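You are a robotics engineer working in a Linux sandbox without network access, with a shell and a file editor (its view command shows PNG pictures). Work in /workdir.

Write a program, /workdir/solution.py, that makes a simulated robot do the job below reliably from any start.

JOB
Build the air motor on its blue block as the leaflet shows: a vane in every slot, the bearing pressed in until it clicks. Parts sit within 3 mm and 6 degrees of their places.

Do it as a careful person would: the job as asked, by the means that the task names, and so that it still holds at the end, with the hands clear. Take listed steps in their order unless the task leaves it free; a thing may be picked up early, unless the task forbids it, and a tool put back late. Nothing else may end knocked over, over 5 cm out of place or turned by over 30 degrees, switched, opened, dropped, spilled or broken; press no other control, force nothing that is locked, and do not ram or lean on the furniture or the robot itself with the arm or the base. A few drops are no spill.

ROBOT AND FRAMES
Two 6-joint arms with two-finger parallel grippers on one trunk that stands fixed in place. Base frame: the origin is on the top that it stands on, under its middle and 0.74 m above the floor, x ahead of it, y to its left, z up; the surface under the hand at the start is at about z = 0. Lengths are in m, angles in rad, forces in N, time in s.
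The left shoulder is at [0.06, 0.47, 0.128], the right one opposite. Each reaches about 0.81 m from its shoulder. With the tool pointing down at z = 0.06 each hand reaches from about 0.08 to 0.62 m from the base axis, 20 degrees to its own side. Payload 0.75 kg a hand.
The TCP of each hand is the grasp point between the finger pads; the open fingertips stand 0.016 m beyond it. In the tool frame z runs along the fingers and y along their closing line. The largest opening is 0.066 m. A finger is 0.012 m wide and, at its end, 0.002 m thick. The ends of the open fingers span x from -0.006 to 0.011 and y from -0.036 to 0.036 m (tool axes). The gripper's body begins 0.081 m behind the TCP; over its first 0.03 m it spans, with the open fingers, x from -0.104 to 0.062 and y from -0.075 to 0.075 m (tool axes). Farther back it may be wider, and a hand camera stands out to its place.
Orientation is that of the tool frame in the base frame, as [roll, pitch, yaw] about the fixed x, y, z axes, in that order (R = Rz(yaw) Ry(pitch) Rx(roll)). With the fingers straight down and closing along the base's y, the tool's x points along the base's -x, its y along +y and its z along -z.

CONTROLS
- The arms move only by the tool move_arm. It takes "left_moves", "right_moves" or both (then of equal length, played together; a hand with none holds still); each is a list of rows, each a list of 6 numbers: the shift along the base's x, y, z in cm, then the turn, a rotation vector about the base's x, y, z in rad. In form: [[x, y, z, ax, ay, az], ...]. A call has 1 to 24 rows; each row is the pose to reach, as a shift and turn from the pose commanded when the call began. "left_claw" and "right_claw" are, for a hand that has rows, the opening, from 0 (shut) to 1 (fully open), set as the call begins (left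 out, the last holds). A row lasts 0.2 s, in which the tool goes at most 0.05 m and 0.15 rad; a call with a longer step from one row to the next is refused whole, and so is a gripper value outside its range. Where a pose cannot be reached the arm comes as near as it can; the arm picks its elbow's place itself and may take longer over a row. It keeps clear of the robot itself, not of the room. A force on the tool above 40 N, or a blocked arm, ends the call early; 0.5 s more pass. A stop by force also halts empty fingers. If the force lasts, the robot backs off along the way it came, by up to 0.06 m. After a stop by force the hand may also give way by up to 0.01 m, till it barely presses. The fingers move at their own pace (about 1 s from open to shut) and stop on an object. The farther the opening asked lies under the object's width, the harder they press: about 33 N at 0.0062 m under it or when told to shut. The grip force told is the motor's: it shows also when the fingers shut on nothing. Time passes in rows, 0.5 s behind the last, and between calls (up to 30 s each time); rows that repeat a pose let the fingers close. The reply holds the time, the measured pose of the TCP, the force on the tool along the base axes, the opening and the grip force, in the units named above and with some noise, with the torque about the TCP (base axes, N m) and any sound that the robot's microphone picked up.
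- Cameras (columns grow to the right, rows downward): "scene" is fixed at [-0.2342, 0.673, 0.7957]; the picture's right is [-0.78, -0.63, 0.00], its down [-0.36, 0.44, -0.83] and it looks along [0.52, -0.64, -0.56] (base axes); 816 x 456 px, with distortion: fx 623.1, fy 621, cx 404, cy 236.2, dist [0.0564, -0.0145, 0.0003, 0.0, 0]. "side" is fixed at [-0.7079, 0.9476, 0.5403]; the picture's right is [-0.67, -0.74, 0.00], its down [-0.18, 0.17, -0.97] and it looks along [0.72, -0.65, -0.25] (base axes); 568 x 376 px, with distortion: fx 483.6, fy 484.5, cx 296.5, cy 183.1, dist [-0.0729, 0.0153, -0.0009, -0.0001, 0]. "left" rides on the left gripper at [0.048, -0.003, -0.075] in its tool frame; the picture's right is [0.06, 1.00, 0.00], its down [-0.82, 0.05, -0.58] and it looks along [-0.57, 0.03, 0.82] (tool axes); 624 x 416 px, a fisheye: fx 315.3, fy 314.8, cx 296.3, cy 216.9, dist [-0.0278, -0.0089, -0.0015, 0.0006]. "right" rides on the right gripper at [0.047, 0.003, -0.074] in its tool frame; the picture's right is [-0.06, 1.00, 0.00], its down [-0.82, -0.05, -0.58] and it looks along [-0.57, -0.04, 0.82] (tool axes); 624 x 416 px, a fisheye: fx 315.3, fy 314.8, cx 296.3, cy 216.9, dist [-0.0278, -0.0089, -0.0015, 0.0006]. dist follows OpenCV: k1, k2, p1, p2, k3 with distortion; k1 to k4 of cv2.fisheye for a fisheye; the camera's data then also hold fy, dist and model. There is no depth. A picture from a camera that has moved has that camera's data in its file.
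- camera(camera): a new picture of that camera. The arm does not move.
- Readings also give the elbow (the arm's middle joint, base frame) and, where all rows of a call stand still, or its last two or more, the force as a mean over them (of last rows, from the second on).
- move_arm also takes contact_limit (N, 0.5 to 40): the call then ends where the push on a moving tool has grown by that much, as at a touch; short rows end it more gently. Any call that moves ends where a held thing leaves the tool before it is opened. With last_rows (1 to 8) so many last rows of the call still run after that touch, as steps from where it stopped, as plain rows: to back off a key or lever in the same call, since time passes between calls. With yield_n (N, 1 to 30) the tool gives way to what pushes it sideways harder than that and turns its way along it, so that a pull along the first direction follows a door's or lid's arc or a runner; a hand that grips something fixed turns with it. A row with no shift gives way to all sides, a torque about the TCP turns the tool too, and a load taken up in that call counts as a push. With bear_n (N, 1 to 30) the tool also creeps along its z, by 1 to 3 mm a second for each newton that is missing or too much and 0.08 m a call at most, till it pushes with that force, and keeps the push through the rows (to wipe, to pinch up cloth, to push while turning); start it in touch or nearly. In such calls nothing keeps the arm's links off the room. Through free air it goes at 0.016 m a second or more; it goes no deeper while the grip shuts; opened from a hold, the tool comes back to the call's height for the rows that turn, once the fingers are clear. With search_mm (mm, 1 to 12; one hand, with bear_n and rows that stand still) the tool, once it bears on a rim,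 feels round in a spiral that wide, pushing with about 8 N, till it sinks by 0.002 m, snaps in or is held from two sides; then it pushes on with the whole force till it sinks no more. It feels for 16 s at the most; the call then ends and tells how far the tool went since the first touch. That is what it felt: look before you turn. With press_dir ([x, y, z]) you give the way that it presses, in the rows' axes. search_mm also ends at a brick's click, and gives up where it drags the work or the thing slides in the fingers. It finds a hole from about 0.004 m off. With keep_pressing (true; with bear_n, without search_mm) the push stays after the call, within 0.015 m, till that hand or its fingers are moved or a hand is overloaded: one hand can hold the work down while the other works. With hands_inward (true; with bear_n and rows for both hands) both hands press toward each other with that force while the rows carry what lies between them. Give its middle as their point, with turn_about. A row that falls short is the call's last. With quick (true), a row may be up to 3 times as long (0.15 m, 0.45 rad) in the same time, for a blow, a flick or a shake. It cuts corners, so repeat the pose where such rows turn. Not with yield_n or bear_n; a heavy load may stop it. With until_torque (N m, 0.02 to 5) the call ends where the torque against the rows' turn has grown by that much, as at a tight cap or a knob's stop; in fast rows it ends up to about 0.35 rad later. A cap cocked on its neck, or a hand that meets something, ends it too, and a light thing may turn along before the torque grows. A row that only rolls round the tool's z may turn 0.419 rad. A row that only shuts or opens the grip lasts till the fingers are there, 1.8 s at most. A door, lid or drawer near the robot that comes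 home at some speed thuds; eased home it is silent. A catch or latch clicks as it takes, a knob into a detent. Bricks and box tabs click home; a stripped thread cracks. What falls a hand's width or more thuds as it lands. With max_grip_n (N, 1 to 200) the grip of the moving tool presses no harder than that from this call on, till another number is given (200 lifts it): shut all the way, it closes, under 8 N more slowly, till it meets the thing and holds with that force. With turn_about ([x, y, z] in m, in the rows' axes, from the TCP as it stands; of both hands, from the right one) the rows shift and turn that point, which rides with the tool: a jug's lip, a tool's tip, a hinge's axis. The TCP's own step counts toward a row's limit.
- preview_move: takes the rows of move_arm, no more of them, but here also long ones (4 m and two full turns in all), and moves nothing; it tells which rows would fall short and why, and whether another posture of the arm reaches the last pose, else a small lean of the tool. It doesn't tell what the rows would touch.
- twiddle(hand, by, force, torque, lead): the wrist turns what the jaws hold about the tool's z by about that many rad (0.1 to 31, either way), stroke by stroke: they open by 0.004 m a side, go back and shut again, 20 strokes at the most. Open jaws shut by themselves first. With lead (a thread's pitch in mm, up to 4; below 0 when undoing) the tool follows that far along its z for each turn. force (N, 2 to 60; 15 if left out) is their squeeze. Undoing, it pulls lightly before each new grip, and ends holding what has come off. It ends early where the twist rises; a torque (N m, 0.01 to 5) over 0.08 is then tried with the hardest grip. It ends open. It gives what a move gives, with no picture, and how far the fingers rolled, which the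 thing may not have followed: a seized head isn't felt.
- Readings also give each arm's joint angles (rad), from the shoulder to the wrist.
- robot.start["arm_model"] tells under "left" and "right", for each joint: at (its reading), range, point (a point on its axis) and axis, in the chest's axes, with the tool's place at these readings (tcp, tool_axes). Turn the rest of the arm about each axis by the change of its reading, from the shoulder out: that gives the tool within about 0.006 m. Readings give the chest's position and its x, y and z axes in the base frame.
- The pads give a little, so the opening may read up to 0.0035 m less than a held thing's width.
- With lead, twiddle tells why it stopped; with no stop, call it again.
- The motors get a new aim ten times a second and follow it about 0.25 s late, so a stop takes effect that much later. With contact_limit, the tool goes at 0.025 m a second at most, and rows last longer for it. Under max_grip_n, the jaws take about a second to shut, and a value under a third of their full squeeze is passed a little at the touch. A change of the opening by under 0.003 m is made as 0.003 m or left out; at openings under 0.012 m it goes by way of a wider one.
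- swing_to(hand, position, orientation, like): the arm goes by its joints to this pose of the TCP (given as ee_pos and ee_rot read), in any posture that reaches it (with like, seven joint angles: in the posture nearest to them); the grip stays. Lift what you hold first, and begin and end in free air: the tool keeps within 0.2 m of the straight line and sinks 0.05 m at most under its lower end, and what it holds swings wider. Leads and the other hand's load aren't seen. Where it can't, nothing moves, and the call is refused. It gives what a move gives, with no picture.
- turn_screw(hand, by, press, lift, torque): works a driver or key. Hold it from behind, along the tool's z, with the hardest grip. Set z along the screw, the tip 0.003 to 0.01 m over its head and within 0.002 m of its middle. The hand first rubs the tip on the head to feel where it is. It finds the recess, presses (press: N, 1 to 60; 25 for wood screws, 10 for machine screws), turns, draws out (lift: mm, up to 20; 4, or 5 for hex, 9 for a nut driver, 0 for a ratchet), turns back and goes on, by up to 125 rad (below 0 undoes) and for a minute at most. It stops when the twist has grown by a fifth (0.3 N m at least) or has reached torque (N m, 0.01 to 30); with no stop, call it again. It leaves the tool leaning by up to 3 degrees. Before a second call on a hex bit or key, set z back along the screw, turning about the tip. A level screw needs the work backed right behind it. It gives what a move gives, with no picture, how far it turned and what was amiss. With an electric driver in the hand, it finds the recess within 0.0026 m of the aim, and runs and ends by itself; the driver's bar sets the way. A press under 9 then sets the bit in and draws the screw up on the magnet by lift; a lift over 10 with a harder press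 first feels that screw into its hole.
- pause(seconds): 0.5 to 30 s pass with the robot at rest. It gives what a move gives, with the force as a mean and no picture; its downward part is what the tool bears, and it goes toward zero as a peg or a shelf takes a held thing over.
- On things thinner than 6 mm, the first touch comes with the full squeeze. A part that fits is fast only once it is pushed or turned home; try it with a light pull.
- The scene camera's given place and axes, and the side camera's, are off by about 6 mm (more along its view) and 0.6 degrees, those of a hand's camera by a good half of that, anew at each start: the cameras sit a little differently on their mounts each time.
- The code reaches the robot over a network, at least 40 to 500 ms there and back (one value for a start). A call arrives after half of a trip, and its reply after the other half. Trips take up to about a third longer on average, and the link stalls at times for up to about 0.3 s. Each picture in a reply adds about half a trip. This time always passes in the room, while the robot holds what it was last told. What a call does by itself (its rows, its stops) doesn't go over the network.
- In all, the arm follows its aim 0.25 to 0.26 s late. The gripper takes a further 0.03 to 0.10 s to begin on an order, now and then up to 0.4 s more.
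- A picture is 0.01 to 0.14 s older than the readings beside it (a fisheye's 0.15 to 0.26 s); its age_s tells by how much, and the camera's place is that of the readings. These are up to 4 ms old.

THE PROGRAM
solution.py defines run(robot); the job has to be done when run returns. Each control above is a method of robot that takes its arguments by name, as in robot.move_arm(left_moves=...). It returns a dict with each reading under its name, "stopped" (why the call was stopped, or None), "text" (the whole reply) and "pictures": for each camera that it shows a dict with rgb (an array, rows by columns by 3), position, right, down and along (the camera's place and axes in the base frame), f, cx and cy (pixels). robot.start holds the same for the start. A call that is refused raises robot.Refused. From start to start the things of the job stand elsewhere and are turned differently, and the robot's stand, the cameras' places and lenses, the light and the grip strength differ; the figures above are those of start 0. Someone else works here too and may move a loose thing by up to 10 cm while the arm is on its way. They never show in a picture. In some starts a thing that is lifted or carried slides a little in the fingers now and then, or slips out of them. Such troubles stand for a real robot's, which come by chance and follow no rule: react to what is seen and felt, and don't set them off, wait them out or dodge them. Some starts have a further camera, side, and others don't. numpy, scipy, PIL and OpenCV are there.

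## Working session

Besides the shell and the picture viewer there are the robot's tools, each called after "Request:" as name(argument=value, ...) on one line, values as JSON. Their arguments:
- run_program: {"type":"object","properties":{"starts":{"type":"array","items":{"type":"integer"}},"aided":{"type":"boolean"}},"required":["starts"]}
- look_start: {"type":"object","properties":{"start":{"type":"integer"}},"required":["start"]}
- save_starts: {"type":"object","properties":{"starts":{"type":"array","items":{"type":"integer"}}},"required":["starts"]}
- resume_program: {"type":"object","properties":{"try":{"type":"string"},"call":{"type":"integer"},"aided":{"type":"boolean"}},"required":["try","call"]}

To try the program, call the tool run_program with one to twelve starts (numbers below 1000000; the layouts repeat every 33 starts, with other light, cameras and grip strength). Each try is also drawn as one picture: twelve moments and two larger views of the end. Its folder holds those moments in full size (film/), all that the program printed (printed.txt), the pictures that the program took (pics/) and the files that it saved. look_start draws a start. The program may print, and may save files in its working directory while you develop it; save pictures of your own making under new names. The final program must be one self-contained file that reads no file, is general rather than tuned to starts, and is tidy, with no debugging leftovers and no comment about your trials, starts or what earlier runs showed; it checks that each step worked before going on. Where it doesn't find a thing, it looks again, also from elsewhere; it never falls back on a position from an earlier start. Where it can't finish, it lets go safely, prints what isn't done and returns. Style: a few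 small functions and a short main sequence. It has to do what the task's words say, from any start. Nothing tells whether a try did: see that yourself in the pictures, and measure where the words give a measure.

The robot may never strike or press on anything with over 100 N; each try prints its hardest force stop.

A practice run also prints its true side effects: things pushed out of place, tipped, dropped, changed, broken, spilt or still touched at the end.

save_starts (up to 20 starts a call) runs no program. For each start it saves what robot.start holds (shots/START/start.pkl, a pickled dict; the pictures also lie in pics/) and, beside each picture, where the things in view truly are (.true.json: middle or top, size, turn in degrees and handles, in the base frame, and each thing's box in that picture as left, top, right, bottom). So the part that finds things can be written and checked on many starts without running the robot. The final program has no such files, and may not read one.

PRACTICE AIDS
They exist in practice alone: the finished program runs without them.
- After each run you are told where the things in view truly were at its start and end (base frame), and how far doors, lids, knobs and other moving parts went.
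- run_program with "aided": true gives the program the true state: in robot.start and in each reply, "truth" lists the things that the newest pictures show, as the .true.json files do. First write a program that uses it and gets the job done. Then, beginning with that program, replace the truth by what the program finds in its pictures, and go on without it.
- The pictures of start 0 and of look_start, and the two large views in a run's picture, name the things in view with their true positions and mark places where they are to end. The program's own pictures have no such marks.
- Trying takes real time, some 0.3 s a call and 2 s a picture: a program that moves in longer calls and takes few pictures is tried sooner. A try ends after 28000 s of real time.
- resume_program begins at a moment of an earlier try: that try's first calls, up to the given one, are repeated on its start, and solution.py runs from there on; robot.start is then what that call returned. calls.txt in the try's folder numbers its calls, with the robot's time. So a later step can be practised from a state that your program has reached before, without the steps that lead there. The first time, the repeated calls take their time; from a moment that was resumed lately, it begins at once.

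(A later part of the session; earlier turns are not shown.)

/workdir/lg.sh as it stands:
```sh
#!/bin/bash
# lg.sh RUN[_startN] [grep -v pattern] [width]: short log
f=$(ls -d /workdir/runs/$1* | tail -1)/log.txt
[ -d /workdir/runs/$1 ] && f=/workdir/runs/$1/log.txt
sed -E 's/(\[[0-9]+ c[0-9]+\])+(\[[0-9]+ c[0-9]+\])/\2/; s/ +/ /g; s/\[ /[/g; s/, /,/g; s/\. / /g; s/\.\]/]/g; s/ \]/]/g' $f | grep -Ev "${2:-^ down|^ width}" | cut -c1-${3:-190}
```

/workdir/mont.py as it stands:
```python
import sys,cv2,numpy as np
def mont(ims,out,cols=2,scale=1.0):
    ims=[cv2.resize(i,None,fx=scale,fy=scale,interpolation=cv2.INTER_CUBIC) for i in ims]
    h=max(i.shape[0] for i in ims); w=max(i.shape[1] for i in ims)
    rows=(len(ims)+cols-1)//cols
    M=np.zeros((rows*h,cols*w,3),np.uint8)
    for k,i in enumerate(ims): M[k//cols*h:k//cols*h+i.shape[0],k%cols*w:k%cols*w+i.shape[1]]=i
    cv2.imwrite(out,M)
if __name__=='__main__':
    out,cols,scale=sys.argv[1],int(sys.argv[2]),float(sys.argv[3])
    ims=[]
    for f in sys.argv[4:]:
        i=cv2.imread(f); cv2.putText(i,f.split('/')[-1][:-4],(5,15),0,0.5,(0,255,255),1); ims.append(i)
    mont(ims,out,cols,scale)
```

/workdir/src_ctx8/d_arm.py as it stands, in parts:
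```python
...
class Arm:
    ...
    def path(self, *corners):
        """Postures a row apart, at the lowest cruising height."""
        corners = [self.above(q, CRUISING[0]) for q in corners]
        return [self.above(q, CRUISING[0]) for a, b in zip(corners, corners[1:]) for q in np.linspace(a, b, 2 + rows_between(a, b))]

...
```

Request:
run_program(starts=[92,73,80,85,83,91,87,82,89,93,67,97], aided=true)

```text
start 92: the program ran to its end; ended at 1074 s after 587 calls; force stops 0; side effects: none; picture: runs/058_start92/film.png
truly, at the start (base frame, m): motor bench block middle [0.14, 0.022, 0.017], turned 8.0 degrees; motor cylinder middle [0.307, -0.025, 0.023], turned 65.0 degrees; dowel pin middle [0.371, 0.173, 0.039], turned -112.0 degrees; motor rotor middle [0.15, 0.152, 0.042], turned -112.0 degrees; rotor vane middle [0.146, -0.217, 0.028], turned 11.0 degrees; rotor vane middle [0.153, -0.253, 0.028], turned 11.0 degrees; rotor vane middle [0.16, -0.288, 0.028], turned 11.0 degrees; rotor vane middle [0.167, -0.323, 0.028], turned 11.0 degrees; rotor vane middle [0.174, -0.358, 0.028], turned 11.0 degrees; rotor vane middle [0.181, -0.394, 0.028], turned 11.0 degrees; front end plate middle [0.411, 0.089, 0.006], turned 90.0 degrees; ball bearing middle [0.341, -0.233, 0.004], turned -100.0 degrees; rotor holder middle [0.385, 0.208, 0.01], turned -112.0 degrees; vane holder middle [0.164, -0.305, 0.009], turned -79.0 degrees; fuse stand middle [0.275, 0.79, 0.007], turned 0.0 degrees
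truly, at the end (base frame, m): motor bench block middle [0.14, 0.022, 0.017], turned 8.0 degrees; motor cylinder middle [0.139, 0.022, 0.053], turned 8.0 degrees; dowel pin middle [0.136, 0.046, 0.048], turned -139.0 degrees; motor rotor middle [0.14, 0.022, 0.061], turned -111.0 degrees; front end plate middle [0.14, 0.021, 0.081], turned 8.0 degrees; ball bearing middle [0.14, 0.021, 0.085], turned -63.0 degrees; fuse stand middle [0.275, 0.79, 0.007], turned 0.0 degrees; vane holder middle [0.166, -0.299, 0.009], turned -78.0 degrees

start 73: the program ran to its end; ended at 734 s after 454 calls; force stops 0; side effects: none; picture: runs/058_start73/film.png
truly, at the start (base frame, m): motor bench block middle [0.382, -0.178, 0.017], turned 57.0 degrees; motor cylinder middle [0.178, 0.049, 0.023], turned -100.0 degrees; dowel pin middle [0.267, 0.173, 0.039], turned -81.0 degrees; motor rotor middle [0.193, -0.074, 0.042], turned 34.0 degrees; rotor vane middle [0.158, -0.187, 0.028], turned -1.0 degrees; rotor vane middle [0.157, -0.223, 0.028], turned -1.0 degrees; rotor vane middle [0.157, -0.259, 0.028], turned -1.0 degrees; rotor vane middle [0.156, -0.295, 0.028], turned -1.0 degrees; rotor vane middle [0.156, -0.331, 0.028], turned -1.0 degrees; rotor vane middle [0.155, -0.367, 0.028], turned -1.0 degrees; front end plate middle [0.401, -0.385, 0.006], turned -40.0 degrees; ball bearing middle [0.318, -0.465, 0.004], turned -165.0 degrees; vane holder middle [0.156, -0.277, 0.009], turned -91.0 degrees; rotor holder middle [0.261, 0.211, 0.01], turned -81.0 degrees; fuse stand middle [0.275, 0.79, 0.007], turned 0.0 degrees
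truly, at the end (base frame, m): motor bench block middle [0.382, -0.178, 0.017], turned 57.0 degrees; motor cylinder middle [0.381, -0.178, 0.053], turned 56.0 degrees; dowel pin middle [0.361, -0.165, 0.048], turned 180.0 degrees; motor rotor middle [0.382, -0.177, 0.061], turned -3.0 degrees; rotor vane middle [0.158, -0.187, 0.028], turned -1.0 degrees; rotor vane middle [0.157, -0.223, 0.028], turned -1.0 degrees; rotor vane middle [0.157, -0.259, 0.028], turned -1.0 degrees; rotor vane middle [0.156, -0.295, 0.028], turned -1.0 degrees; rotor vane middle [0.156, -0.331, 0.028], turned -1.0 degrees; rotor vane middle [0.155, -0.367, 0.028], turned -1.0 degrees; front end plate middle [0.401, -0.385, 0.006], turned -40.0 degrees; ball bearing middle [0.318, -0.465, 0.004], turned -165.0 degrees; vane holder middle [0.156, -0.277, 0.009], turned -91.0 degrees; fuse stand middle [0.275, 0.79, 0.007], turned 0.0 degrees

start 80: the program ran to its end; ended at 1236 s after 654 calls; force stops 0; side effects: none; picture: runs/058_start80/film.png
truly, at the start (base frame, m): motor bench block middle [0.207, -0.092, 0.017], turned -172.0 degrees; motor cylinder middle [0.176, 0.032, 0.023], turned 77.0 degrees; dowel pin middle [0.304, 0.102, 0.039], turned -85.0 degrees; motor rotor middle [0.392, 0.083, 0.042], turned -136.0 degrees; rotor vane middle [0.182, -0.2, 0.028], turned -5.0 degrees; rotor vane middle [0.179, -0.236, 0.028], turned -5.0 degrees; rotor vane middle [0.176, -0.272, 0.028], turned -5.0 degrees; rotor vane middle [0.173, -0.308, 0.028], turned -5.0 degrees; rotor vane middle [0.171, -0.344, 0.028], turned -5.0 degrees; rotor vane middle [0.168, -0.38, 0.028], turned -5.0 degrees; front end plate middle [0.327, -0.25, 0.006],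 turned -93.0 degrees; ball bearing middle [0.254, -0.254, 0.004], turned 147.0 degrees; vane holder middle [0.175, -0.29, 0.009], turned -95.0 degrees; air motor leaflet middle [0.546, -0.114, 0.133], turned -93.0 degrees; rotor holder middle [0.3, 0.14, 0.01], turned -85.0 degrees
truly, at the end (base frame, m): motor bench block middle [0.208, -0.092, 0.017], turned -172.0 degrees; motor cylinder middle [0.208, -0.092, 0.053], turned -173.0 degrees; dowel pin middle [0.211, -0.117, 0.048], turned -51.0 degrees; motor rotor middle [0.207, -0.092, 0.061], turned -173.0 degrees; rotor vane middle [0.221, -0.091, 0.052], turned 9.0 degrees; rotor vane middle [0.198, -0.08, 0.052], turned -53.0 degrees; rotor vane middle [0.191, -0.094, 0.052], turned 7.0 degrees; rotor vane middle [0.217, -0.104, 0.052], turned 129.0 degrees; rotor vane middle [0.213, -0.079, 0.052], turned -112.0 degrees; rotor vane middle [0.202, -0.106, 0.052], turned -112.0 degrees; front end plate middle [0.208, -0.092, 0.081], turned -173.0 degrees; ball bearing middle [0.208, -0.092, 0.085], turned -144.0 degrees; fuse stand middle [0.225, 0.79, 0.007], turned 0.0 degrees; vane holder middle [0.191, -0.265, 0.009], turned -91.0 degrees

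start 85: the program ran to its end; ended at 776 s after 343 calls; force stops 0; side effects: none; picture: runs/058_start85/film.png
truly, at the start (base frame, m): motor bench block middle [0.42, 0.122, 0.017], turned -180.0 degrees; motor cylinder middle [0.327, -0.195, 0.023], turned -167.0 degrees; dowel pin middle [0.152, 0.224, 0.039], turned -93.0 degrees; motor rotor middle [0.281, 0.13, 0.042], turned 101.0 degrees; rotor vane middle [0.132, -0.044, 0.028], turned 24.0 degrees; rotor vane middle [0.146, -0.077, 0.028], turned 24.0 degrees; rotor vane middle [0.161, -0.11, 0.028], turned 24.0 degrees; rotor vane middle [0.175, -0.142, 0.028], turned 24.0 degrees; rotor vane middle [0.19, -0.175, 0.028], turned 24.0 degrees; rotor vane middle [0.204, -0.208, 0.028], turned 24.0 degrees; front end plate middle [0.128, 0.062, 0.006], turned -95.0 degrees; ball bearing middle [0.46, -0.265, 0.004], turned -54.0 degrees; vane holder middle [0.168, -0.126, 0.009], turned -66.0 degrees; rotor holder middle [0.154, 0.262, 0.01], turned -93.0 degrees; air motor leaflet middle [0.599, 0.006, 0.133], turned -90.0 degrees
truly, at the end (base frame, m): motor bench block middle [0.42, 0.122, 0.017], turned -180.0 degrees; motor cylinder middle [0.314, -0.356, 0.023], turned -120.0 degrees; dowel pin middle [0.421, 0.098, 0.056], turned 30.0 degrees; motor rotor middle [0.281, 0.13, 0.042], turned 101.0 degrees; rotor vane middle [0.132, -0.044, 0.028], turned 24.0 degrees; rotor vane middle [0.146, -0.077, 0.028], turned 24.0 degrees; rotor vane middle [0.161, -0.11, 0.028], turned 24.0 degrees; rotor vane middle [0.175, -0.142, 0.028], turned 24.0 degrees; rotor vane middle [0.19, -0.175, 0.028], turned 24.0 degrees; rotor vane middle [0.204, -0.208, 0.028],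 turned 24.0 degrees; front end plate middle [0.128, 0.062, 0.006], turned -95.0 degrees; ball bearing middle [0.46, -0.265, 0.004], turned -54.0 degrees

start 83: the program ran to its end; ended at 1126 s after 617 calls; force stops 0; side effects: none; picture: runs/058_start83/film.png
truly, at the start (base frame, m): motor bench block middle [0.259, 0.039, 0.017], turned -132.0 degrees; motor cylinder middle [0.282, -0.153, 0.023], turned -108.0 degrees; dowel pin middle [0.213, 0.218, 0.039], turned -120.0 degrees; motor rotor middle [0.076, 0.096, 0.042], turned 122.0 degrees; rotor vane middle [0.191, -0.11, 0.028], turned -10.0 degrees; rotor vane middle [0.185, -0.146, 0.028], turned -10.0 degrees; rotor vane middle [0.178, -0.181, 0.028], turned -10.0 degrees; rotor vane middle [0.172, -0.217, 0.028], turned -10.0 degrees; rotor vane middle [0.166, -0.252, 0.028], turned -10.0 degrees; rotor vane middle [0.16, -0.288, 0.028], turned -10.0 degrees; front end plate middle [0.107, 0.008, 0.006], turned 133.0 degrees; ball bearing middle [0.207, -0.352, 0.004], turned -14.0 degrees; air motor leaflet middle [0.463, -0.086, 0.133], turned -89.0 degrees; vane holder middle [0.175, -0.199, 0.009], turned -100.0 degrees; rotor holder middle [0.232, 0.251, 0.01], turned -120.0 degrees
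truly, at the end (base frame, m): motor bench block middle [0.259, 0.039, 0.017], turned -132.0 degrees; motor cylinder middle [0.259, 0.039, 0.053], turned -132.0 degrees; dowel pin middle [0.278, 0.023, 0.048], turned 151.0 degrees; motor rotor middle [0.259, 0.039, 0.061], turned -73.0 degrees; rotor vane middle [0.254, 0.054, 0.052], turned -74.0 degrees; rotor vane middle [0.245, 0.042, 0.052], turned -13.0 degrees; rotor vane middle [0.247, 0.027, 0.052], turned 44.0 degrees; rotor vane middle [0.263, 0.025, 0.052], turned 104.0 degrees; rotor vane middle [0.27, 0.05, 0.052], turned -135.0 degrees; rotor vane middle [0.273, 0.035, 0.052], turned -16.0 degrees; front end plate middle [0.259, 0.039, 0.081], turned -130.0 degrees; ball bearing middle [0.259, 0.039, 0.085], turned -173.0 degrees; rotor holder middle [0.231, 0.25, 0.01], turned -120.0 degrees

start 91: the program ran to its end; ended at 1354 s after 712 calls; force stops 0; side effects: none; picture: runs/058_start91/film.png
truly, at the start (base frame, m): motor bench block middle [0.293, 0.02, 0.017], turned -144.0 degrees; motor cylinder middle [0.287, -0.219, 0.023], turned -133.0 degrees; dowel pin middle [0.279, 0.205, 0.039], turned -85.0 degrees; motor rotor middle [0.142, 0.16, 0.042], turned -133.0 degrees; rotor vane middle [0.082, -0.125, 0.028], turned 19.0 degrees; rotor vane middle [0.094, -0.159, 0.028], turned 19.0 degrees; rotor vane middle [0.105, -0.194, 0.028], turned 19.0 degrees; rotor vane middle [0.117, -0.228, 0.028], turned 19.0 degrees; rotor vane middle [0.129, -0.262, 0.028], turned 19.0 degrees; rotor vane middle [0.14, -0.296, 0.028], turned 19.0 degrees; front end plate middle [0.194, -0.421, 0.006], turned -159.0 degrees; ball bearing middle [0.36, -0.407, 0.004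], turned -137.0 degrees; air motor leaflet middle [0.544, -0.032, 0.133], turned -93.0 degrees; rotor holder middle [0.276, 0.243, 0.01], turned -85.0 degrees; vane holder middle [0.111, -0.211, 0.009], turned -71.0 degrees
truly, at the end (base frame, m): motor bench block middle [0.293, 0.02, 0.017], turned -144.0 degrees; motor cylinder middle [0.293, 0.019, 0.053], turned -143.0 degrees; dowel pin middle [0.308, 0.0, 0.048], turned -144.0 degrees; motor rotor middle [0.293, 0.019, 0.061], turned 155.0 degrees; rotor vane middle [0.279, 0.009, 0.052], turned 32.0 degrees; rotor vane middle [0.306, 0.029, 0.052], turned 33.0 degrees; rotor vane middle [0.277, 0.027, 0.052], turned -27.0 degrees; rotor vane middle [0.294, 0.004, 0.052], turned 93.0 degrees; rotor vane middle [0.292, 0.036, 0.052], turned -88.0 degrees; front end plate middle [0.279, -0.198, 0.006], turned -144.0 degrees; ball bearing middle [0.36, -0.407, 0.004], turned -137.0 degrees; fuse stand middle [0.225, 0.84, 0.007], turned 0.0 degrees

start 87: the program ran to its end; ended at 1106 s after 586 calls; force stops 0; side effects: none; picture: runs/058_start87/film.png
truly, at the start (base frame, m): motor bench block middle [0.323, -0.09, 0.017], turned -114.0 degrees; motor cylinder middle [0.194, -0.001, 0.023], turned -108.0 degrees; dowel pin middle [0.314, 0.191, 0.039], turned -61.0 degrees; motor rotor middle [0.094, 0.078, 0.042], turned -97.0 degrees; rotor vane middle [0.134, -0.217, 0.028], turned 18.0 degrees; rotor vane middle [0.146, -0.251, 0.028], turned 18.0 degrees; rotor vane middle [0.157, -0.286, 0.028], turned 18.0 degrees; rotor vane middle [0.168, -0.32, 0.028], turned 18.0 degrees; rotor vane middle [0.18, -0.354, 0.028], turned 18.0 degrees; rotor vane middle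 [0.191, -0.388, 0.028], turned 18.0 degrees; front end plate middle [0.234, -0.527, 0.006], turned -52.0 degrees; ball bearing middle [0.317, -0.276, 0.004], turned 170.0 degrees; vane holder middle [0.163, -0.303, 0.009], turned -72.0 degrees; rotor holder middle [0.295, 0.224, 0.01], turned -61.0 degrees; fuse stand middle [0.275, 0.79, 0.007], turned 0.0 degrees
truly, at the end (base frame, m): motor bench block middle [0.323, -0.09, 0.017], turned -114.0 degrees; motor cylinder middle [0.323, -0.09, 0.053], turned -115.0 degrees; dowel pin middle [0.345, -0.1, 0.05], turned -28.0 degrees; motor rotor middle [0.323, -0.09, 0.061], turned -112.0 degrees; rotor vane middle [0.316, -0.105, 0.052], turned 67.0 degrees; rotor vane middle [0.332, -0.102, 0.052], turned 126.0 degrees; rotor vane middle [0.309, -0.092, 0.052], turned 7.0 degrees; rotor vane middle [0.314, -0.079, 0.052], turned -52.0 degrees; rotor vane middle [0.338, -0.088, 0.052], turned -172.0 degrees; rotor vane middle [0.328, -0.077, 0.052], turned 69.0 degrees; front end plate middle [0.323, -0.09, 0.081], turned -114.0 degrees; ball bearing middle [0.323, -0.09, 0.085], turned 176.0 degrees; vane holder middle [0.166, -0.299, 0.009], turned -71.0 degrees

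start 82: the program ran to its end; ended at 1526 s after 700 calls; force stops 0; side effects: none; picture: runs/058_start82/film.png
truly, at the start (base frame, m): motor bench block middle [0.247, 0.091, 0.017], turned -88.0 degrees; motor cylinder middle [0.448, 0.089, 0.023], turned -174.0 degrees; dowel pin middle [0.276, 0.226, 0.039], turned -77.0 degrees; motor rotor middle [0.364, 0.057, 0.042], turned -120.0 degrees; rotor vane middle [0.091, -0.107, 0.028], turned 27.0 degrees; rotor vane middle [0.107, -0.139, 0.028], turned 27.0 degrees; rotor vane middle [0.124, -0.171, 0.028], turned 27.0 degrees; rotor vane middle [0.14, -0.203, 0.028], turned 27.0 degrees; rotor vane middle [0.157, -0.235, 0.028], turned 27.0 degrees; rotor vane middle [0.173, -0.267, 0.028], turned 27.0 degrees; front end plate middle [0.297, -0.117, 0.006], turned 157.0 degrees; ball bearing middle [0.128, -0.036, 0.004], turned 1.0 degrees; rotor holder middle [0.267, 0.263, 0.01], turned -77.0 degrees; vane holder middle [0.132, -0.187, 0.009], turned -63.0 degrees; air motor leaflet middle [0.619, -0.047, 0.133], turned -88.0 degrees
truly, at the end (base frame, m): motor bench block middle [0.247, 0.091, 0.017], turned -88.0 degrees; motor cylinder middle [0.247, 0.09, 0.053], turned -86.0 degrees; dowel pin middle [0.272, 0.092, 0.048], turned -178.0 degrees; motor rotor middle [0.247, 0.092, 0.061], turned 153.0 degrees; rotor vane middle [0.233, 0.099, 0.052], turned -30.0 degrees; rotor vane middle [0.246, 0.106, 0.052], turned -90.0 degrees; rotor vane middle [0.23, 0.081, 0.052], turned 28.0 degrees; rotor vane middle [0.248, 0.073, 0.052], turned 89.0 degrees; rotor vane middle [0.261, 0.084, 0.052], turned 151.0 degrees; rotor vane middle [0.259, 0.099, 0.052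], turned -149.0 degrees; front end plate middle [0.406, -0.36, 0.006], turned -169.0 degrees; ball bearing middle [0.128, -0.036, 0.004], turned 1.0 degrees; rotor holder middle [0.267, 0.262, 0.01], turned -77.0 degrees

start 89: the program ran to its end; ended at 987 s after 517 calls; force stops 0; side effects: none; picture: runs/058_start89/film.png
truly, at the start (base frame, m): motor bench block middle [0.287, 0.052, 0.017], turned -116.0 degrees; motor cylinder middle [0.419, 0.088, 0.023], turned -14.0 degrees; dowel pin middle [0.197, 0.206, 0.039], turned -103.0 degrees; motor rotor middle [0.295, 0.17, 0.042], turned 104.0 degrees; rotor vane middle [0.282, -0.105, 0.028], turned -6.0 degrees; rotor vane middle [0.278, -0.141, 0.028], turned -6.0 degrees; rotor vane middle [0.275, -0.177, 0.028], turned -6.0 degrees; rotor vane middle [0.271, -0.213, 0.028], turned -6.0 degrees; rotor vane middle [0.268, -0.249, 0.028], turned -6.0 degrees; rotor vane middle [0.264, -0.284, 0.028], turned -6.0 degrees; front end plate middle [0.429, -0.32, 0.006], turned -7.0 degrees; ball bearing middle [0.425, -0.04, 0.004], turned -38.0 degrees; vane holder middle [0.273, -0.195, 0.009], turned -96.0 degrees; rotor holder middle [0.206, 0.243, 0.01], turned -103.0 degrees; air motor leaflet middle [0.609, -0.083, 0.133], turned -90.0 degrees
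truly, at the end (base frame, m): motor bench block middle [0.287, 0.052, 0.017], turned -116.0 degrees; motor cylinder middle [0.423, 0.348, 0.023], turned -44.0 degrees; dowel pin middle [0.312, 0.04, 0.053], turned 142.0 degrees; motor rotor middle [0.295, 0.17, 0.042], turned 104.0 degrees; rotor vane middle [0.282, -0.105, 0.028], turned -6.0 degrees; rotor vane middle [0.278, -0.141, 0.028], turned -6.0 degrees; rotor vane middle [0.275, -0.177, 0.028], turned -6.0 degrees; rotor vane middle [0.271, -0.213, 0.028], turned -6.0 degrees; rotor vane middle [0.268, -0.249, 0.028], turned -6.0 degrees; rotor vane middle [0.264, -0.284, 0.028], turned -6.0 degrees; front end plate middle [0.429, -0.32, 0.006], turned -7.0 degrees; ball bearing middle [0.425, -0.04, 0.004], turned -38.0 degrees

start 93: the program ran to its end; ended at 1110 s after 593 calls; force stops 0; side effects: none; picture: runs/058_start93/film.png
truly, at the start (base frame, m): motor bench block middle [0.337, 0.061, 0.017], turned -122.0 degrees; motor cylinder middle [0.195, 0.019, 0.023], turned 22.0 degrees; dowel pin middle [0.233, 0.223, 0.039], turned -115.0 degrees; motor rotor middle [0.106, 0.168, 0.042], turned -157.0 degrees; rotor vane middle [0.138, -0.222, 0.028], turned 26.0 degrees; rotor vane middle [0.154, -0.255, 0.028], turned 26.0 degrees; rotor vane middle [0.17, -0.287, 0.028], turned 26.0 degrees; rotor vane middle [0.185, -0.319, 0.028], turned 26.0 degrees; rotor vane middle [0.201, -0.352, 0.028], turned 26.0 degrees; rotor vane middle [0.217, -0.384, 0.028], turned 26.0 degrees; front end plate middle [0.256, -0.112, 0.006], turned -163.0 degrees; ball bearing middle [0.119, -0.02, 0.004], turned 161.0 degrees; air motor leaflet middle [0.575, 0.03,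 0.133], turned -90.0 degrees; vane holder middle [0.178, -0.303, 0.009], turned -64.0 degrees; rotor holder middle [0.248, 0.258, 0.01], turned -115.0 degrees
truly, at the end (base frame, m): motor bench block middle [0.337, 0.061, 0.017], turned -122.0 degrees; motor cylinder middle [0.337, 0.061, 0.053], turned -124.0 degrees; dowel pin middle [0.357, 0.047, 0.048], turned 179.0 degrees; motor rotor middle [0.337, 0.061, 0.061], turned 116.0 degrees; rotor vane middle [0.329, 0.076, 0.052], turned -68.0 degrees; rotor vane middle [0.32, 0.062, 0.052], turned -7.0 degrees; rotor vane middle [0.345, 0.074, 0.052], turned -127.0 degrees; rotor vane middle [0.352, 0.06, 0.052], turned 173.0 degrees; rotor vane middle [0.343, 0.047, 0.052], turned 113.0 degrees; rotor vane middle [0.327, 0.047, 0.052], turned 56.0 degrees; front end plate middle [0.434, -0.368, 0.006], turned -141.0 degrees; ball bearing middle [0.119, -0.02, 0.004], turned 161.0 degrees; vane holder middle [0.179, -0.303, 0.009], turned -64.0 degrees; fuse stand middle [0.225, 0.84, 0.007], turned 0.0 degrees; rotor holder middle [0.248, 0.257, 0.01], turned -114.0 degrees

start 67: the program ran to its end; ended at 1093 s after 637 calls; force stops 1, the hardest at 40 N; side effects: none; picture: runs/058_start67/film.png
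truly, at the start (base frame, m): motor bench block middle [0.155, 0.015, 0.017], turned -52.0 degrees; motor cylinder middle [0.305, -0.106, 0.023], turned -164.0 degrees; dowel pin middle [0.285, 0.052, 0.039], turned -96.0 degrees; motor rotor middle [0.203, 0.165, 0.02], turned -98.0 degrees; rotor vane middle [0.313, -0.281, 0.028], turned -11.0 degrees; rotor vane middle [0.306, -0.317, 0.028], turned -11.0 degrees; rotor vane middle [0.3, -0.352, 0.028], turned -11.0 degrees; rotor vane middle [0.293, -0.387, 0.028], turned -11.0 degrees; rotor vane middle [0.286, -0.423, 0.028], turned -11.0 degrees; rotor vane middle [0.28, -0.458, 0.028], turned -11.0 degrees; front end plate middle [0.4, -0.215, 0.006], turned -116.0 degrees; ball bearing middle [0.167, -0.269, 0.004], turned 124.0 degrees; rotor holder middle [0.288, 0.09, 0.01], turned -96.0 degrees; air motor leaflet middle [0.584, -0.035, 0.133], turned -99.0 degrees; vane holder middle [0.296, -0.37, 0.009], turned -101.0 degrees
truly, at the end (base frame, m): motor bench block middle [0.155, 0.015, 0.017], turned -52.0 degrees; motor cylinder middle [0.155, 0.015, 0.053], turned -52.0 degrees; dowel pin middle [0.174, 0.03, 0.048], turned -172.0 degrees; motor rotor middle [0.155, 0.015, 0.061], turned -109.0 degrees; rotor vane middle [0.169, 0.018, 0.052], turned -169.0 degrees; rotor vane middle [0.16, 0.03, 0.052], turned -107.0 degrees; rotor vane middle [0.164, 0.004, 0.052], turned 133.0 degrees; rotor vane middle [0.144, 0.027, 0.052], turned -48.0 degrees; rotor vane middle [0.15, 0.0, 0.052], turned 73.0 degrees; rotor vane middle [0.139, 0.012, 0.052], turned 12.0 degrees; front end plate middle [0.155, 0.015, 0.081], turned -52.0 degrees; ball bearing middle [0.155, 0.015, 0.085], turned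 131.0 degrees; vane holder middle [0.296, -0.372, 0.009], turned -101.0 degrees

start 97: the program ran to its end; ended at 711 s after 357 calls; force stops 0; side effects: none; picture: runs/058_start97/film.png
truly, at the start (base frame, m): motor bench block middle [0.221, -0.144, 0.017], turned 132.0 degrees; motor cylinder middle [0.357, -0.359, 0.023], turned 115.0 degrees; dowel pin middle [0.28, 0.05, 0.039], turned -89.0 degrees; motor rotor middle [0.368, 0.077, 0.042], turned -152.0 degrees; rotor vane middle [0.249, -0.333, 0.028], turned -11.0 degrees; rotor vane middle [0.242, -0.368, 0.028], turned -11.0 degrees; rotor vane middle [0.236, -0.403, 0.028], turned -11.0 degrees; rotor vane middle [0.229, -0.439, 0.028], turned -11.0 degrees; rotor vane middle [0.222, -0.474, 0.028], turned -11.0 degrees; rotor vane middle [0.215, -0.509, 0.028], turned -11.0 degrees; front end plate middle [0.411, -0.133, 0.006], turned 75.0 degrees; ball bearing middle [0.339, -0.277, 0.004], turned -74.0 degrees; vane holder middle [0.232, -0.421, 0.009], turned -101.0 degrees; fuse stand middle [0.275, 0.69, 0.007], turned 0.0 degrees; air motor leaflet middle [0.595, -0.226, 0.133], turned -87.0 degrees
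truly, at the end (base frame, m): motor bench block middle [0.221, -0.144, 0.017], turned 132.0 degrees; motor cylinder middle [0.221, -0.144, 0.053], turned 132.0 degrees; motor rotor middle [0.221, -0.144, 0.061], turned -167.0 degrees; rotor vane middle [0.249, -0.333, 0.028], turned -10.0 degrees; rotor vane middle [0.243, -0.368, 0.028], turned -10.0 degrees; rotor vane middle [0.236, -0.403, 0.028], turned -10.0 degrees; rotor vane middle [0.23, -0.439, 0.028], turned -10.0 degrees; rotor vane middle [0.223, -0.474, 0.028], turned -10.0 degrees; rotor vane middle [0.131, 0.121, 0.006], turned -121.0 degrees; front end plate middle [0.411, -0.133, 0.006], turned 75.0 degrees; ball bearing middle [0.339, -0.277, 0.004], turned -74.0 degrees; vane holder middle [0.233, -0.421, 0.009], turned -100.0 degrees; fuse stand middle [0.275, 0.69, 0.007], turned 0.0 degrees
```

```bash
cd /workdir && cat > sm.sh <<'EOF'
#!/bin/bash
# sm.sh RUN: one-screen summary of each start
cd /workdir; for d in runs/$1*; do echo -n "== ${d#runs/}: "; ./lg.sh ${d#runs/} 'xxxx' ${2:-220} | grep -E 'STEP|TROUBLE|AGAIN|MOVED|STOPPED|SOUND|END|ENOUGH|Error| wide|Stopped' | sed -E 's/STEP ([a-z]+_)?([a-z]{3}).*/\2/; s/^STOPPED.*held thing.*/SLIP/; s/^STOPPED.*/STOPPED/; s/.* wide.*/w/; s/Stopped.*/Stopped/; s/TROUBLE [a-z_]+ (the )?/!/; s/SOUND heard: //; s/ cam .* cpu [0-9]+//' | tr -d "'" | tr '\n' ';' ; echo; done
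EOF
./sm.sh 058
```

```text
== 058_start67: ove;bea;par;pin;cyl;pin;w;w;STOPPED;rot;rot;van;van;van;van;van;van; AGAIN;van;pla;bea;bea;snap;END 637 1256 [cyl [0 0 53] 0/0,pin [0 24 48] -119/0,rot [0 0 61] -57/0,pla [0 0 81] 0/0,bea [0 0 85] -176/0,[(52,14.2,0),(52,14.3,0),(52,15.8,0),(52,15.8,0),(52,16.3,0),(52,16.3,0)]];
== 058_start73: ove;bea;!block cannot be measured;par;pin;cyl;MOVED motor cylinder [0.178,0.049,0.023] -100.0 -> [0.094,0.028,0.023] -100.0 0;w;!cylinder cannot be seen;pin;w;rot;rot;van;!vane holder is out of reach;!vane holder is out of reach;!vane holder is out of reach;!vane holder is out of reach;ENOUGH;END 455 688 [cyl [-1 1 53] 0/0,pin [-1 25 48] 122/1,rot [1 1 61] -59/0,[]];
== 058_start80: ove;bea;par;pin;w;cyl;w;pin;rot; AGAIN;rot;van;MOVED vane holder [0.175,-0.29,0.009] -95.0 -> [0.184,-0.266,0.01] -94.0 1;van;van;van;van;van;van;pla;bea;bea;snap;END 654 1349 [cyl [0 0 53] 0/0,pin [1 25 48] 121/0,rot [1 0 61] 0/0,pla [0 0 81] 0/0,bea [0 0 85] 27/0,[(52,13.0,0),(52,13.9,0),(52,15.0,0),(52,15.2,0),(52,15.6,0),(52,17.1,0)]];
== 058_start82: ove;bea;par;pin;cyl;MOVED motor cylinder [0.448,0.089,0.023] -174.0 -> [0.479,0.043,0.023] -175.0 0;w;!cylinder cannot be seen;pin;rot; AGAIN; AGAIN;rot;van;van;van;van;van;van;van;pla; AGAIN;!a place is out of reach;!a place is out of reach;!a place is out of reach;!a place is out of reach;Stopped;STOPPED;END 700 1574 [cyl [1 0 53] 2/0,pin [0 25 48] -90/1,rot [-1 0 61] -118/0,[(52,14.4,0),(52,15.0,0),(52,15.7,0),(52,16.1,0),(52,18.0,0),(52,19.7,0)]];
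== 058_start83: ove;bea;par;pin;cyl;pin;rot;rot;van;van;van;van;van;van;w;van;pla;w;bea;bea;snap;END 617 1244 [cyl [0 0 53] 0/0,pin [-1 25 48] -77/1,rot [0 0 61] 58/0,pla [0 0 81] 2/0,bea [0 0 85] -40/0,[(52,14.3,0),(52,14.6,0),(52,14.6,0),(52,15.6,0),(52,15.8,0),(52,17.0,0)]];
== 058_start85: ove;bea;par;pin;w;cyl;w;[56 c161] AGAIN;w; AGAIN; AGAIN; AGAIN;!a place is out of reach;!a place is out of reach;!block cannot be found;!a place is out of reach;Stopped;STOPPED;END 343 853 [pin [-1 24 56] -149/3,[]];
== 058_start87: ove;bea;par;pin;cyl;pin;w;rot;rot;van;van;van;van;van;[164 c428] AGAIN;van;van;pla;bea;bea;snap;END 586 1214 [cyl [0 0 53] 0/0,pin [0 24 50] 86/0,rot [0 0 61] 2/0,pla [0 0 81] 0/0,bea [0 0 85] -69/0,[(52,13.9,0),(52,14.1,0),(52,14.2,0),(52,15.0,0),(52,15.1,0),(52,16.6,0)]];
== 058_start89: ove;bea;par;pin;cyl; AGAIN; AGAIN; AGAIN; AGAIN;[94 c241] AGAIN; AGAIN; AGAIN; AGAIN;!cylinder does not go in; AGAIN; AGAIN; AGAIN; AGAIN; AGAIN; AGAIN; AGAIN; AGAIN;!cylinder does not go in; AGAIN;w; AGAIN; AGAIN;[233 c500] AGAIN;!a place is out of reach;!a place is out of reach;Stopped;STOPPED;END 517 1129 [pin [0 28 53] -102/6,[]];
== 058_start91: ove;bea;par;pin;cyl; AGAIN;pin;w;rot;rot;van;van;van;van;van;van;van;pla; AGAIN;w;!hand does not settle;!a place is out of reach;!a place is out of reach;!a place is out of reach;Stopped;STOPPED;END 712 1495 [cyl [1 1 53] 0/0,pin [0 25 48] 0/1,rot [1 1 61] -60/0,[(52,15.7,0),(52,15.8,0),(52,16.0,0),(52,16.0,0),(52,17.5,0),(52,17.8,0)]];
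== 058_start92: ove;bea;par;pin;cyl;pin;rot;rot;van;van;van;van;van;van;van;pla;bea;bea;snap;END 587 1212 [cyl [-1 0 53] 0/0,pin [-1 24 48] -147/0,rot [0 0 61] -119/0,pla [0 -1 81] 0/0,bea [0 -1 85] -71/0,[(52,12.6,0),(52,14.9,0),(52,15.0,0),(52,15.3,0),(52,16.1,0),(52,16.2,0)];
== 058_start93: ove;bea;par;pin;cyl;pin;rot;rot;van;van;van;van;van;w;van;w;van;pla;!a place is out of reach;!a place is out of reach;!a place is out of reach;!a place is out of reach;Stopped;STOPPED;END 593 1149 [cyl [0 0 53] -2/0,pin [1 24 48] -58/1,rot [0 0 61] -122/0,[(52,15.0,0),(52,15.2,0),(52,15.3,0),(52,17.0,0),(52,17.0,0),(52,17.2,0)]];
== 058_start97: ove;bea;par;pin;w;cyl;MOVED motor cylinder [0.357,-0.359,0.023] 115.0 -> [0.455,-0.342,0.023] 113.0 0;w;!cylinder cannot be seen;pin;rot;w;rot;van;w;!vane holder and the vane cannot be seen;[123 c330] AGAIN;w;!block and the pin and the cylinder and the rotor cannot be seen;[129 c344]!vane cannot be seen in the fingers;!vane cannot be seen in the fingers;Stopped;END 357 733 [cyl [0 0 53] 0/0,pin [0 25 48] 125/0,rot [0 0 61] 60/0,[]];
```

```bash
cd /workdir && for s in 93 82 91; do ./lg.sh 058_start$s '^CHECK|calibrate| width|slot costs|truth \[' 200 | awk '/STEP set_plate/,/END/' | head -24; done
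```

```text
STEP set_plate
 guesses front plate [0.6,0.79,0.79]
[200 c564] spot front plate True 132 107 [-0.28 -0.1] true-off [3 6] -1
plan front plate right 2.99 lean 0.45 [1.15 0.19 2.17 -0.44 0.4 0.65] [1.02 0.64 1.14 0.2 1.01 -0.61]
[201 c567] settle front plate [0.3 1.8 12.2 11.8 5] [(132,117)]
[202 c569] settle front plate [-0.3 -0.9 0.1 4 5.7] [(132,105)]
[203 c572] round [0.17 0.16 -0.59 4.79 2.14] [(132,97)]
[205 c575] guesses front plate [0.72,0.63,0.63,0.27,0.64,0.63,0.23,0.23]
 held 120 79 [-0.07 -0.04 0.09 6.97 -1711.94] true [-2 -6 0] tilt 0
TROUBLE set_plate a place is out of reach
 guesses block [0.6,0.91]
[206 c580] spot block True 49 48 [2.42 7.44] true-off [2 9] -1
TROUBLE set_plate a place is out of reach
 guesses block [0.6,0.87,0.87]
[207 c583] spot block True 48 45 [-0.26 -0.11] true-off [1 9] -1
TROUBLE set_plate a place is out of reach
 guesses block [0.6,0.87,0.87]
[208 c586] spot block True 48 45 [0.12 0.11] true-off [1 9] -1
TROUBLE set_plate a place is out of reach
Stopped,as a place is out of reach Not done: set plate,set bearing,press bearing
STOPPED stopped in row 14 (right hand): the force on the tool changed by as much as was asked; the commanded pose now lies on the row's line,as far along as the tool got
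END 593 1149 cam 224 move 791 cpu 96 ['cyl [0 0 53] -2/0','pin [1 24 48] -58/1','rot [0 0 61] -122/0',[(52,15.0,0),(52,15.2,0),(52,15.3,0),(52,17.0,0),(52,17.0,0),(52,17.2,0)]]
STEP set_plate
 guesses front plate [0.6,0.77,0.77]
[234 c645] spot front plate True 132 105 [0.37 -0.09] true-off [1 -2] -1
plan front plate right 3.03 lean 0.45 [1.18 0.35 1.89 -0.58 0.86 1.75] [1.15 0.63 1.13 0.34 1.04 -0.78]
[235 c649] settle front plate [-0.4 0.3 11.1 16.5 5.6] [(132,103)]
[236 c651] settle front plate [-0.5 0.7 0 3 -5] [(132,105)]
[237 c654] round [-0.84 -0.04 -0.06 5.7 -1.73] [(129,94)]
[239 c657] guesses front plate [0.73,0.67,0.39,0.3,0.67,0.67,0.38,0.36]
 held 120 81 [0.46 0.11 -0.36 1.52 746.52] true [0 3 0] tilt 1
[241 c659] guesses front plate [0.77,0.66,0.3,0.33,0.7,0.66,0.32,0.32]
 peek front plate 121 86 [-0.1 0.08 -0.13 0.51 -2698.89] true [-0 2 -1] tilt 2 (13,11,array([-0.47,25.15,83.03]))
[243 c661] guesses front plate [0.79,0.68,0.38,0.37,0.68,0.68,0.29,0.35]
 peek front plate 120 88 [-0.07 0.09 0.11 2 -2874.19] true [-0 1 -1] tilt 1 (13,12,array([-0.24,25.12,83.02]))
[244 c664] settle front plate [1.8 0.4 8.6 9.7 -2.8] [(38,37),(66,46),(45,41),(120,79)]
[245 c666] settle front plate [1 0.3 -1.7 2.9 4.1] [(39,38),(59,40),(33,23),(120,80)]
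[246 c668] settle front plate [-0.2 -0.4 1.3 1 -4.8] [(39,38),(61,43),(37,34),(120,82)]
[247 c670] lower front plate 23.0 [-0.7 -0.1 2.7 6.1 -5.1] 3.0 [(41,39),(58,35),(27,18),(120,81)] true [-0 2 -1] tilt 0
[248 c672] lower front plate 16.0 [-0.2 -1.2 -1.1 1.8 4.9] -0.3 [(46,41),(51,36),(20,9),(112,72)] true [-0 2 -0] tilt 1
[249 c674] lower front plate 11.0 [0.2 -1.1 -0.2 3.2 2.8] 0.6 [(52,50),(47,37),(16,16),(115,76)] true [-0 2 -0] tilt 1
[250 c676] lower front plate 7.0 [0.1 -1 0.5 3.2 5.4] -0.1 [(54,46),(44,30),(18,17),(111,76)] true [-1 1 -1] tilt 0
[251 c678] lower front plate 3.0 [0 -0.6 1.4 1.9 -1] -3.1 [(58,50),(37,25),(20,17),(110,42)] true [-1 2 -1] tilt 8
 AGAIN
[253 c681] guesses front plate [0.46,0.68,0.48,0.35,0.66,0.69,0.39,0.38]
[254 c681] peek front plate 121 86 [-0.45 0.87 0.07 147.43 -2650.27] true [-0 3 -0] tilt 8 (13,10,array([0.06,25 ,83]))
STEP set_plate
 guesses front plate [0.6,0.78,0.79]
[221 c622] spot front plate True 132 107 [-0.08 -0.07] true-off [2 -0] -1
plan front plate right 4.8 lean 0.0 [0.34 -0.42 2.76 0.03 0.8 -0.04] [1.11 0.73 0.89 0.03 1.52 0.47]
[222 c632] settle front plate [1 1 11.8 3.6 1.2] [(132,104)]
[223 c634] settle front plate [0.2 -1.4 -0.7 6.3 0.7] [(132,97)]
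[224 c636] settle front plate [-1.5 0.1 -1.1 2.6 -1.6] [(132,101)]
[225 c638] settle front plate [1.2 0.6 -0 3.2 4.6] [(132,99)]
[226 c641] round [-0.79 0.19 -0.06 5.22 -1.19] [(132,96)]
[228 c644] guesses front plate [0.76,0.73,0.73,0.33,0.68,0.73,0.63,0.38]
 held 124 87 [-0.21 0.08 -0.14 7.98 -1747.94] true [-1 1 0] tilt 1
[230 c647] guesses front plate [0.82,0.74,0.74,0.33,0.74,0.73,0.73,0.4]
 peek front plate 124 95 [-0.01 0.02 -0.06 5.4 -635.75] true [-2 1 -1] tilt 1 (11,9,array([0.51,25.61,82.87]))
[231 c650] settle front plate [-0.7 0.4 3.2 22 0.4] [(57,56),(41,31),(0,0),(124,87)]
[232 c652] settle front plate [-0.4 -1.9 0.6 2.7 2.2] [(56,56),(46,36),(0,0),(124,86)]
[233 c654] settle front plate [0.5 0.6 -1.4 1.9 -0] [(56,56),(38,29),(0,0),(124,86)]
[234 c656] lower front plate 23.0 [-0.9 -0.1 4 6.7 0.2] 0.5 [(56,56),(37,28),(0,0),(124,86)] true [-3 2 -0] tilt 1
[235 c658] lower front plate 16.0 [2.4 0.3 -4.3 5.2 1.8] 0.9 [(55,55),(35,31),(16,7),(116,74)] true [-2 2 -1] tilt 1
[236 c660] lower front plate 11.0 [2.4 0.3 0.4 6 -2.5] -5.1 [(55,55),(35,28),(16,6),(116,77)] true [-2 2 -1] tilt 1
[237 c662] lower front plate 7.0 [1 -0.6 3.6 2 -2.4] -3.7 [(56,56),(35,27),(16,16),(119,78)] true [-3 2 0] tilt 1
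[238 c664] lower front plate 3.0 [-0.7 -1.5 4.3 7.8 -2.5] 2.5 [(56,56),(34,26),(18,12),(118,75)] true [-3 2 -1] tilt 1
[239 c666] lower front plate -3.0 [-1 -2.1 7.6 16.2 -1.6] 15.5 [(57,57),(37,26),(20,8),(116,32)] true [-2 2 0] tilt 10
 AGAIN
[241 c669] guesses front plate [0.43,0.71,0.71,0.29,0.71,0.31,0.71,0.27]
```

```bash
cd /workdir && cat > ovs.py <<'EOF'
"""ovs.py cols scale x0,y0,x1,y1 run:n ... -> v/a.png"""
import sys,cv2,glob,os
from mont import mont
if os.path.exists('v/a.png'): os.remove('v/a.png')
x0,y0,x1,y1=map(int,sys.argv[3].split(',')); ims=[]
for a in sys.argv[4:]:
    if ':' in a: r,a=a.split(':'); run=sorted(glob.glob('runs/'+r.replace('_','_start')))[-1]
    im=cv2.imread(f'{run}/ov{int(a):03d}.jpg')[y0:y1,x0:x1].copy(); cv2.putText(im,r+':'+a,(5,im.shape[0]-8),0,.7,(0,255,255),2); ims.append(im)
mont(ims,'v/a.png',int(sys.argv[1]),float(sys.argv[2]))
EOF
python ovs.py 3 0.9 330,0,860,420 058_93:205 058_82:239 241 058_91:228 230 239; for s in 85 89; do ./lg.sh 058_start$s '^CHECK|calibrate| width|slot costs|truth \[|guesses' 200 | awk '/STEP set_cyl/,/END/' | head -32; done
```

```text
STEP set_cylinder
[43 c141] spot cylinder True 146 119 [-0.25 -0.1] true-off [1 0] 0
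plan cylinder right 3.52 lean 0.75 [0.54 0.06 2.41 1.46 0.48 -1.99] [1.01 0.81 1 0.05 0.6 -0.04]
[44 c145] settle cylinder [-0.5 2.7 12.9 6.3 1.6] [(115,78)]
[45 c147] settle cylinder [0.4 0.5 0.2 5.9 0.6] [(119,77)]
[46 c150] round [0.23 0.57 -0.84 2.68 2.18] [(129,84)]
 held 117 85 [0.05 -0.16 -0.03 9.73 -14.12] true [-1 -1 1] tilt 0
 peek cylinder 116 83 [0.02 0.05 -0.08 0.34 -30.28] true [-1 -1 -0] tilt 1 (45,45,array([-4.7 ,22.05,87.08]))
[51 c157] wide [('block',111,93),('pin',45,2),('cylinder',116,86)][52 c157] -> [0.4 1.64 -0.05] [(112,94),(46,19),(116,86)]
 peek cylinder 116 88 [0.03 0 -0.07 0.97 11.79] true [1 -2 -1] tilt 1 (47,29,array([-0.51,22.48,88.02]))
[54 c159] settle cylinder [1 -0.3 -0.2 11.2 5] [(45,43),(116,81)]
[56 c161] AGAIN
[59 c164] peek cylinder 118 86 [0.98 2.42 0.18 80.55 36.87] true [1 -2 -2] tilt 4 (47,47,array([-2.62,25.23,87.97]))
[60 c166] wide [('block',111,96),('pin',47,13),('cylinder',117,88)][61 c166] -> [-0.09 0.14 -0] [(110,94),(47,21),(117,88)]
 peek cylinder 117 86 [-0.01 -0.05 0.01 3.03 -21.79] true [0 -3 -0] tilt 4 (47,21,array([-0.3 ,25.56,88.52]))
[63 c168] settle cylinder [-1.7 0.6 8.3 4 -0.9] [(30,29),(117,85)]
[64 c170] settle cylinder [1.4 -0.5 -0.8 2.7 3] [(41,40),(117,86)]
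[65 c172] settle cylinder [0 0.6 -1.3 5.6 2] [(41,38),(117,81)]
[66 c174] settle cylinder [0 -0.2 -2.4 4.9 -5.4] [(43,40),(117,82)]
[67 c176] lower cylinder 56.0 [0.9 0.7 -0.7 9.5 -0.2] -0.9 [(46,45),(117,77)] true [0 -2 -1] tilt 0
[68 c178] lower cylinder 51.5 [-0.1 -0.5 1.2 4.1 -0.5] 2.9 [(47,45),(117,76)] true [1 -2 -0] tilt 0
[69 c180] lower cylinder 46.0 [-0.3 -0.4 2.4 5.8 -0.1] 3.2 [(45,43),(117,73)] true [0 -3 -1] tilt 1
[70 c182] lower cylinder 34.0 [0 0.3 2.4 3.6 -3.7] 2.8 [(61,51),(117,72)] true [1 -3 -1] tilt 1
[71 c184] lower cylinder 26.0 [0.7 0.4 1.1 4.8 -4.6] 3.4 [(63,54),(117,72)] true [0 -3 -1] tilt 1
[72 c186] lower cylinder 18.0 [0.7 0 -0.3 4.7 -4.2] 2.6 [(70,57),(117,78)] true [0 -2 -0] tilt 1
[73 c188] lower cylinder 9.0 [1.6 0.2 -0.9 5.8 10.8] 2.5 [(78,53),(117,53)] true [0 -2 -1] tilt 1
[74 c190] lower cylinder 2.0 [0.9 -0.3 0.7 2 2.6] 3.2 [(73,50),(117,48)] true [1 -2 -0] tilt 1
 AGAIN
[77 c194] peek cylinder 116 85 [-0.03 -0.51 -0.22 18.98 16.39] true [0 -2 -1] tilt 2 (47,47,array([-4.05,22.11,88.51]))
 peek cylinder 116 88 [0.05 -0.05 0.08 3.46 -15.25] true [-0 -2 -0] tilt 2 (47,33,array([-1.89,23.49,89.53]))
[80 c198] settle cylinder [0 0.1 7.4 5 -6] [(31,30),(116,83)]
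[81 c200] settle cylinder [-0.3 -0.6 -0.3 0.4 5.6] [(40,37),(116,86)]
STEP set_cylinder
[43 c147] spot cylinder True 143 119 [0.26 -0.29] true-off [2 -3] 1
plan cylinder left 0.71 lean 0.15 [-0.83 0.6 1.32 0.03 1.09 0.54] [-1.06 0.54 1.33 -0.04 1.35 2.1]
[44 c150] settle cylinder [-1.4 0.5 12.3 13.4 -0.2] [(143,113)]
[45 c152] settle cylinder [-1.3 -1.1 -0.6 1.2 -3.2] [(143,115)]
[46 c154] settle cylinder [-0 2.3 -0.1 4.7 0.7] [(142,114)]
[47 c156] settle cylinder [1.5 1 -1.5 6.4 2.8] [(142,109)]
[48 c159] round [-0.96 0.51 1.06 5.08 0.47] [(135,106)]
 held 124 93 [0.17 -0.05 -0.16 5.68 -6.59] true [-2 4 0] tilt 2
 peek cylinder 125 105 [0.01 0.02 0.03 1.18 2.74] true [-2 4 -1] tilt 2 (49,47,array([0.07,25.11,90.96]))
[53 c167] settle cylinder [-0.1 -0.6 6.6 4.1 -1] [(83,81),(125,106)]
[54 c169] settle cylinder [-0.6 0.6 -0.7 2.4 2.1] [(81,74),(125,104)]
[55 c171] settle cylinder [-0.9 -1.3 -3 3.7 -6.8] [(81,74),(125,104)]
[56 c173] settle cylinder [1.6 0.1 5.9 2.9 2.6] [(82,78),(125,102)]
[57 c175] settle cylinder [-0.3 1 2.6 2.9 -3.2] [(81,76),(125,107)]
[58 c177] settle cylinder [0.1 -0.2 -3.8 2.2 3.3] [(81,74),(125,95)]
[59 c179] lower cylinder 60.0 [0.4 0.4 0.1 4.2 2.1] 3.5 [(80,75),(125,59)] true [-2 4 -2] tilt 1
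[60 c181] lower cylinder 55.5 [0.5 0.5 3.5 7.2 -1.1] 7.2 [(80,71),(125,21)] true [-1 4 -1] tilt 3
 AGAIN
[62 c184] peek cylinder 122 105 [-0.9 1.38 -0.22 46.52 -58.87] true [-2 4 -1] tilt 3 (49,48,array([-0.17,27.8 ,90.88]))
[63 c186] settle cylinder [-0.7 -1.1 5.2 8.1 -2.2] [(80,74),(122,103)]
[64 c188] settle cylinder [-0.2 0.9 -0 3.3 5.1] [(80,73),(122,104)]
[65 c190] settle cylinder [0 0.9 4.6 5.5 -4.9] [(80,75),(122,102)]
[66 c192] settle cylinder [-0.3 -0.8 -0.6 2.9 3.2] [(81,75),(122,103)]
[67 c194] settle cylinder [-0.2 -0.4 0.2 0.5 -3.5] [(81,78),(122,103)]
[68 c196] lower cylinder 60.0 [-0.9 0.3 1.2 2.2 -2] 1.3 [(80,76),(122,104)] true [-2 5 -2] tilt 0
[69 c198] lower cylinder 55.5 [-0.2 1.4 1.5 3 -0.1] 0.9 [(79,72),(122,103)] true [-2 4 -0] tilt 0
[70 c200] lower cylinder 50.0 [-0.5 1.3 1.4 2.5 -2.5] 3.4 [(79,73),(122,102)] true [-2 5 -1] tilt 0
[71 c202] lower cylinder 34.0 [6.3 -4 12.6 20.8 -7.9] 18.8 [(81,77),(122,26)] true [-2 4 -0] tilt 6
 AGAIN
[74 c205] peek cylinder 115 88 [-1.43 2.13 0.46 97.61 2.85] true [-1 4 -1] tilt 6 (49,42,array([0.15,25.46,90.91]))
[75 c207] settle cylinder [0 -0.8 10 0.3 9.8] [(93,88),(115,91)]
```

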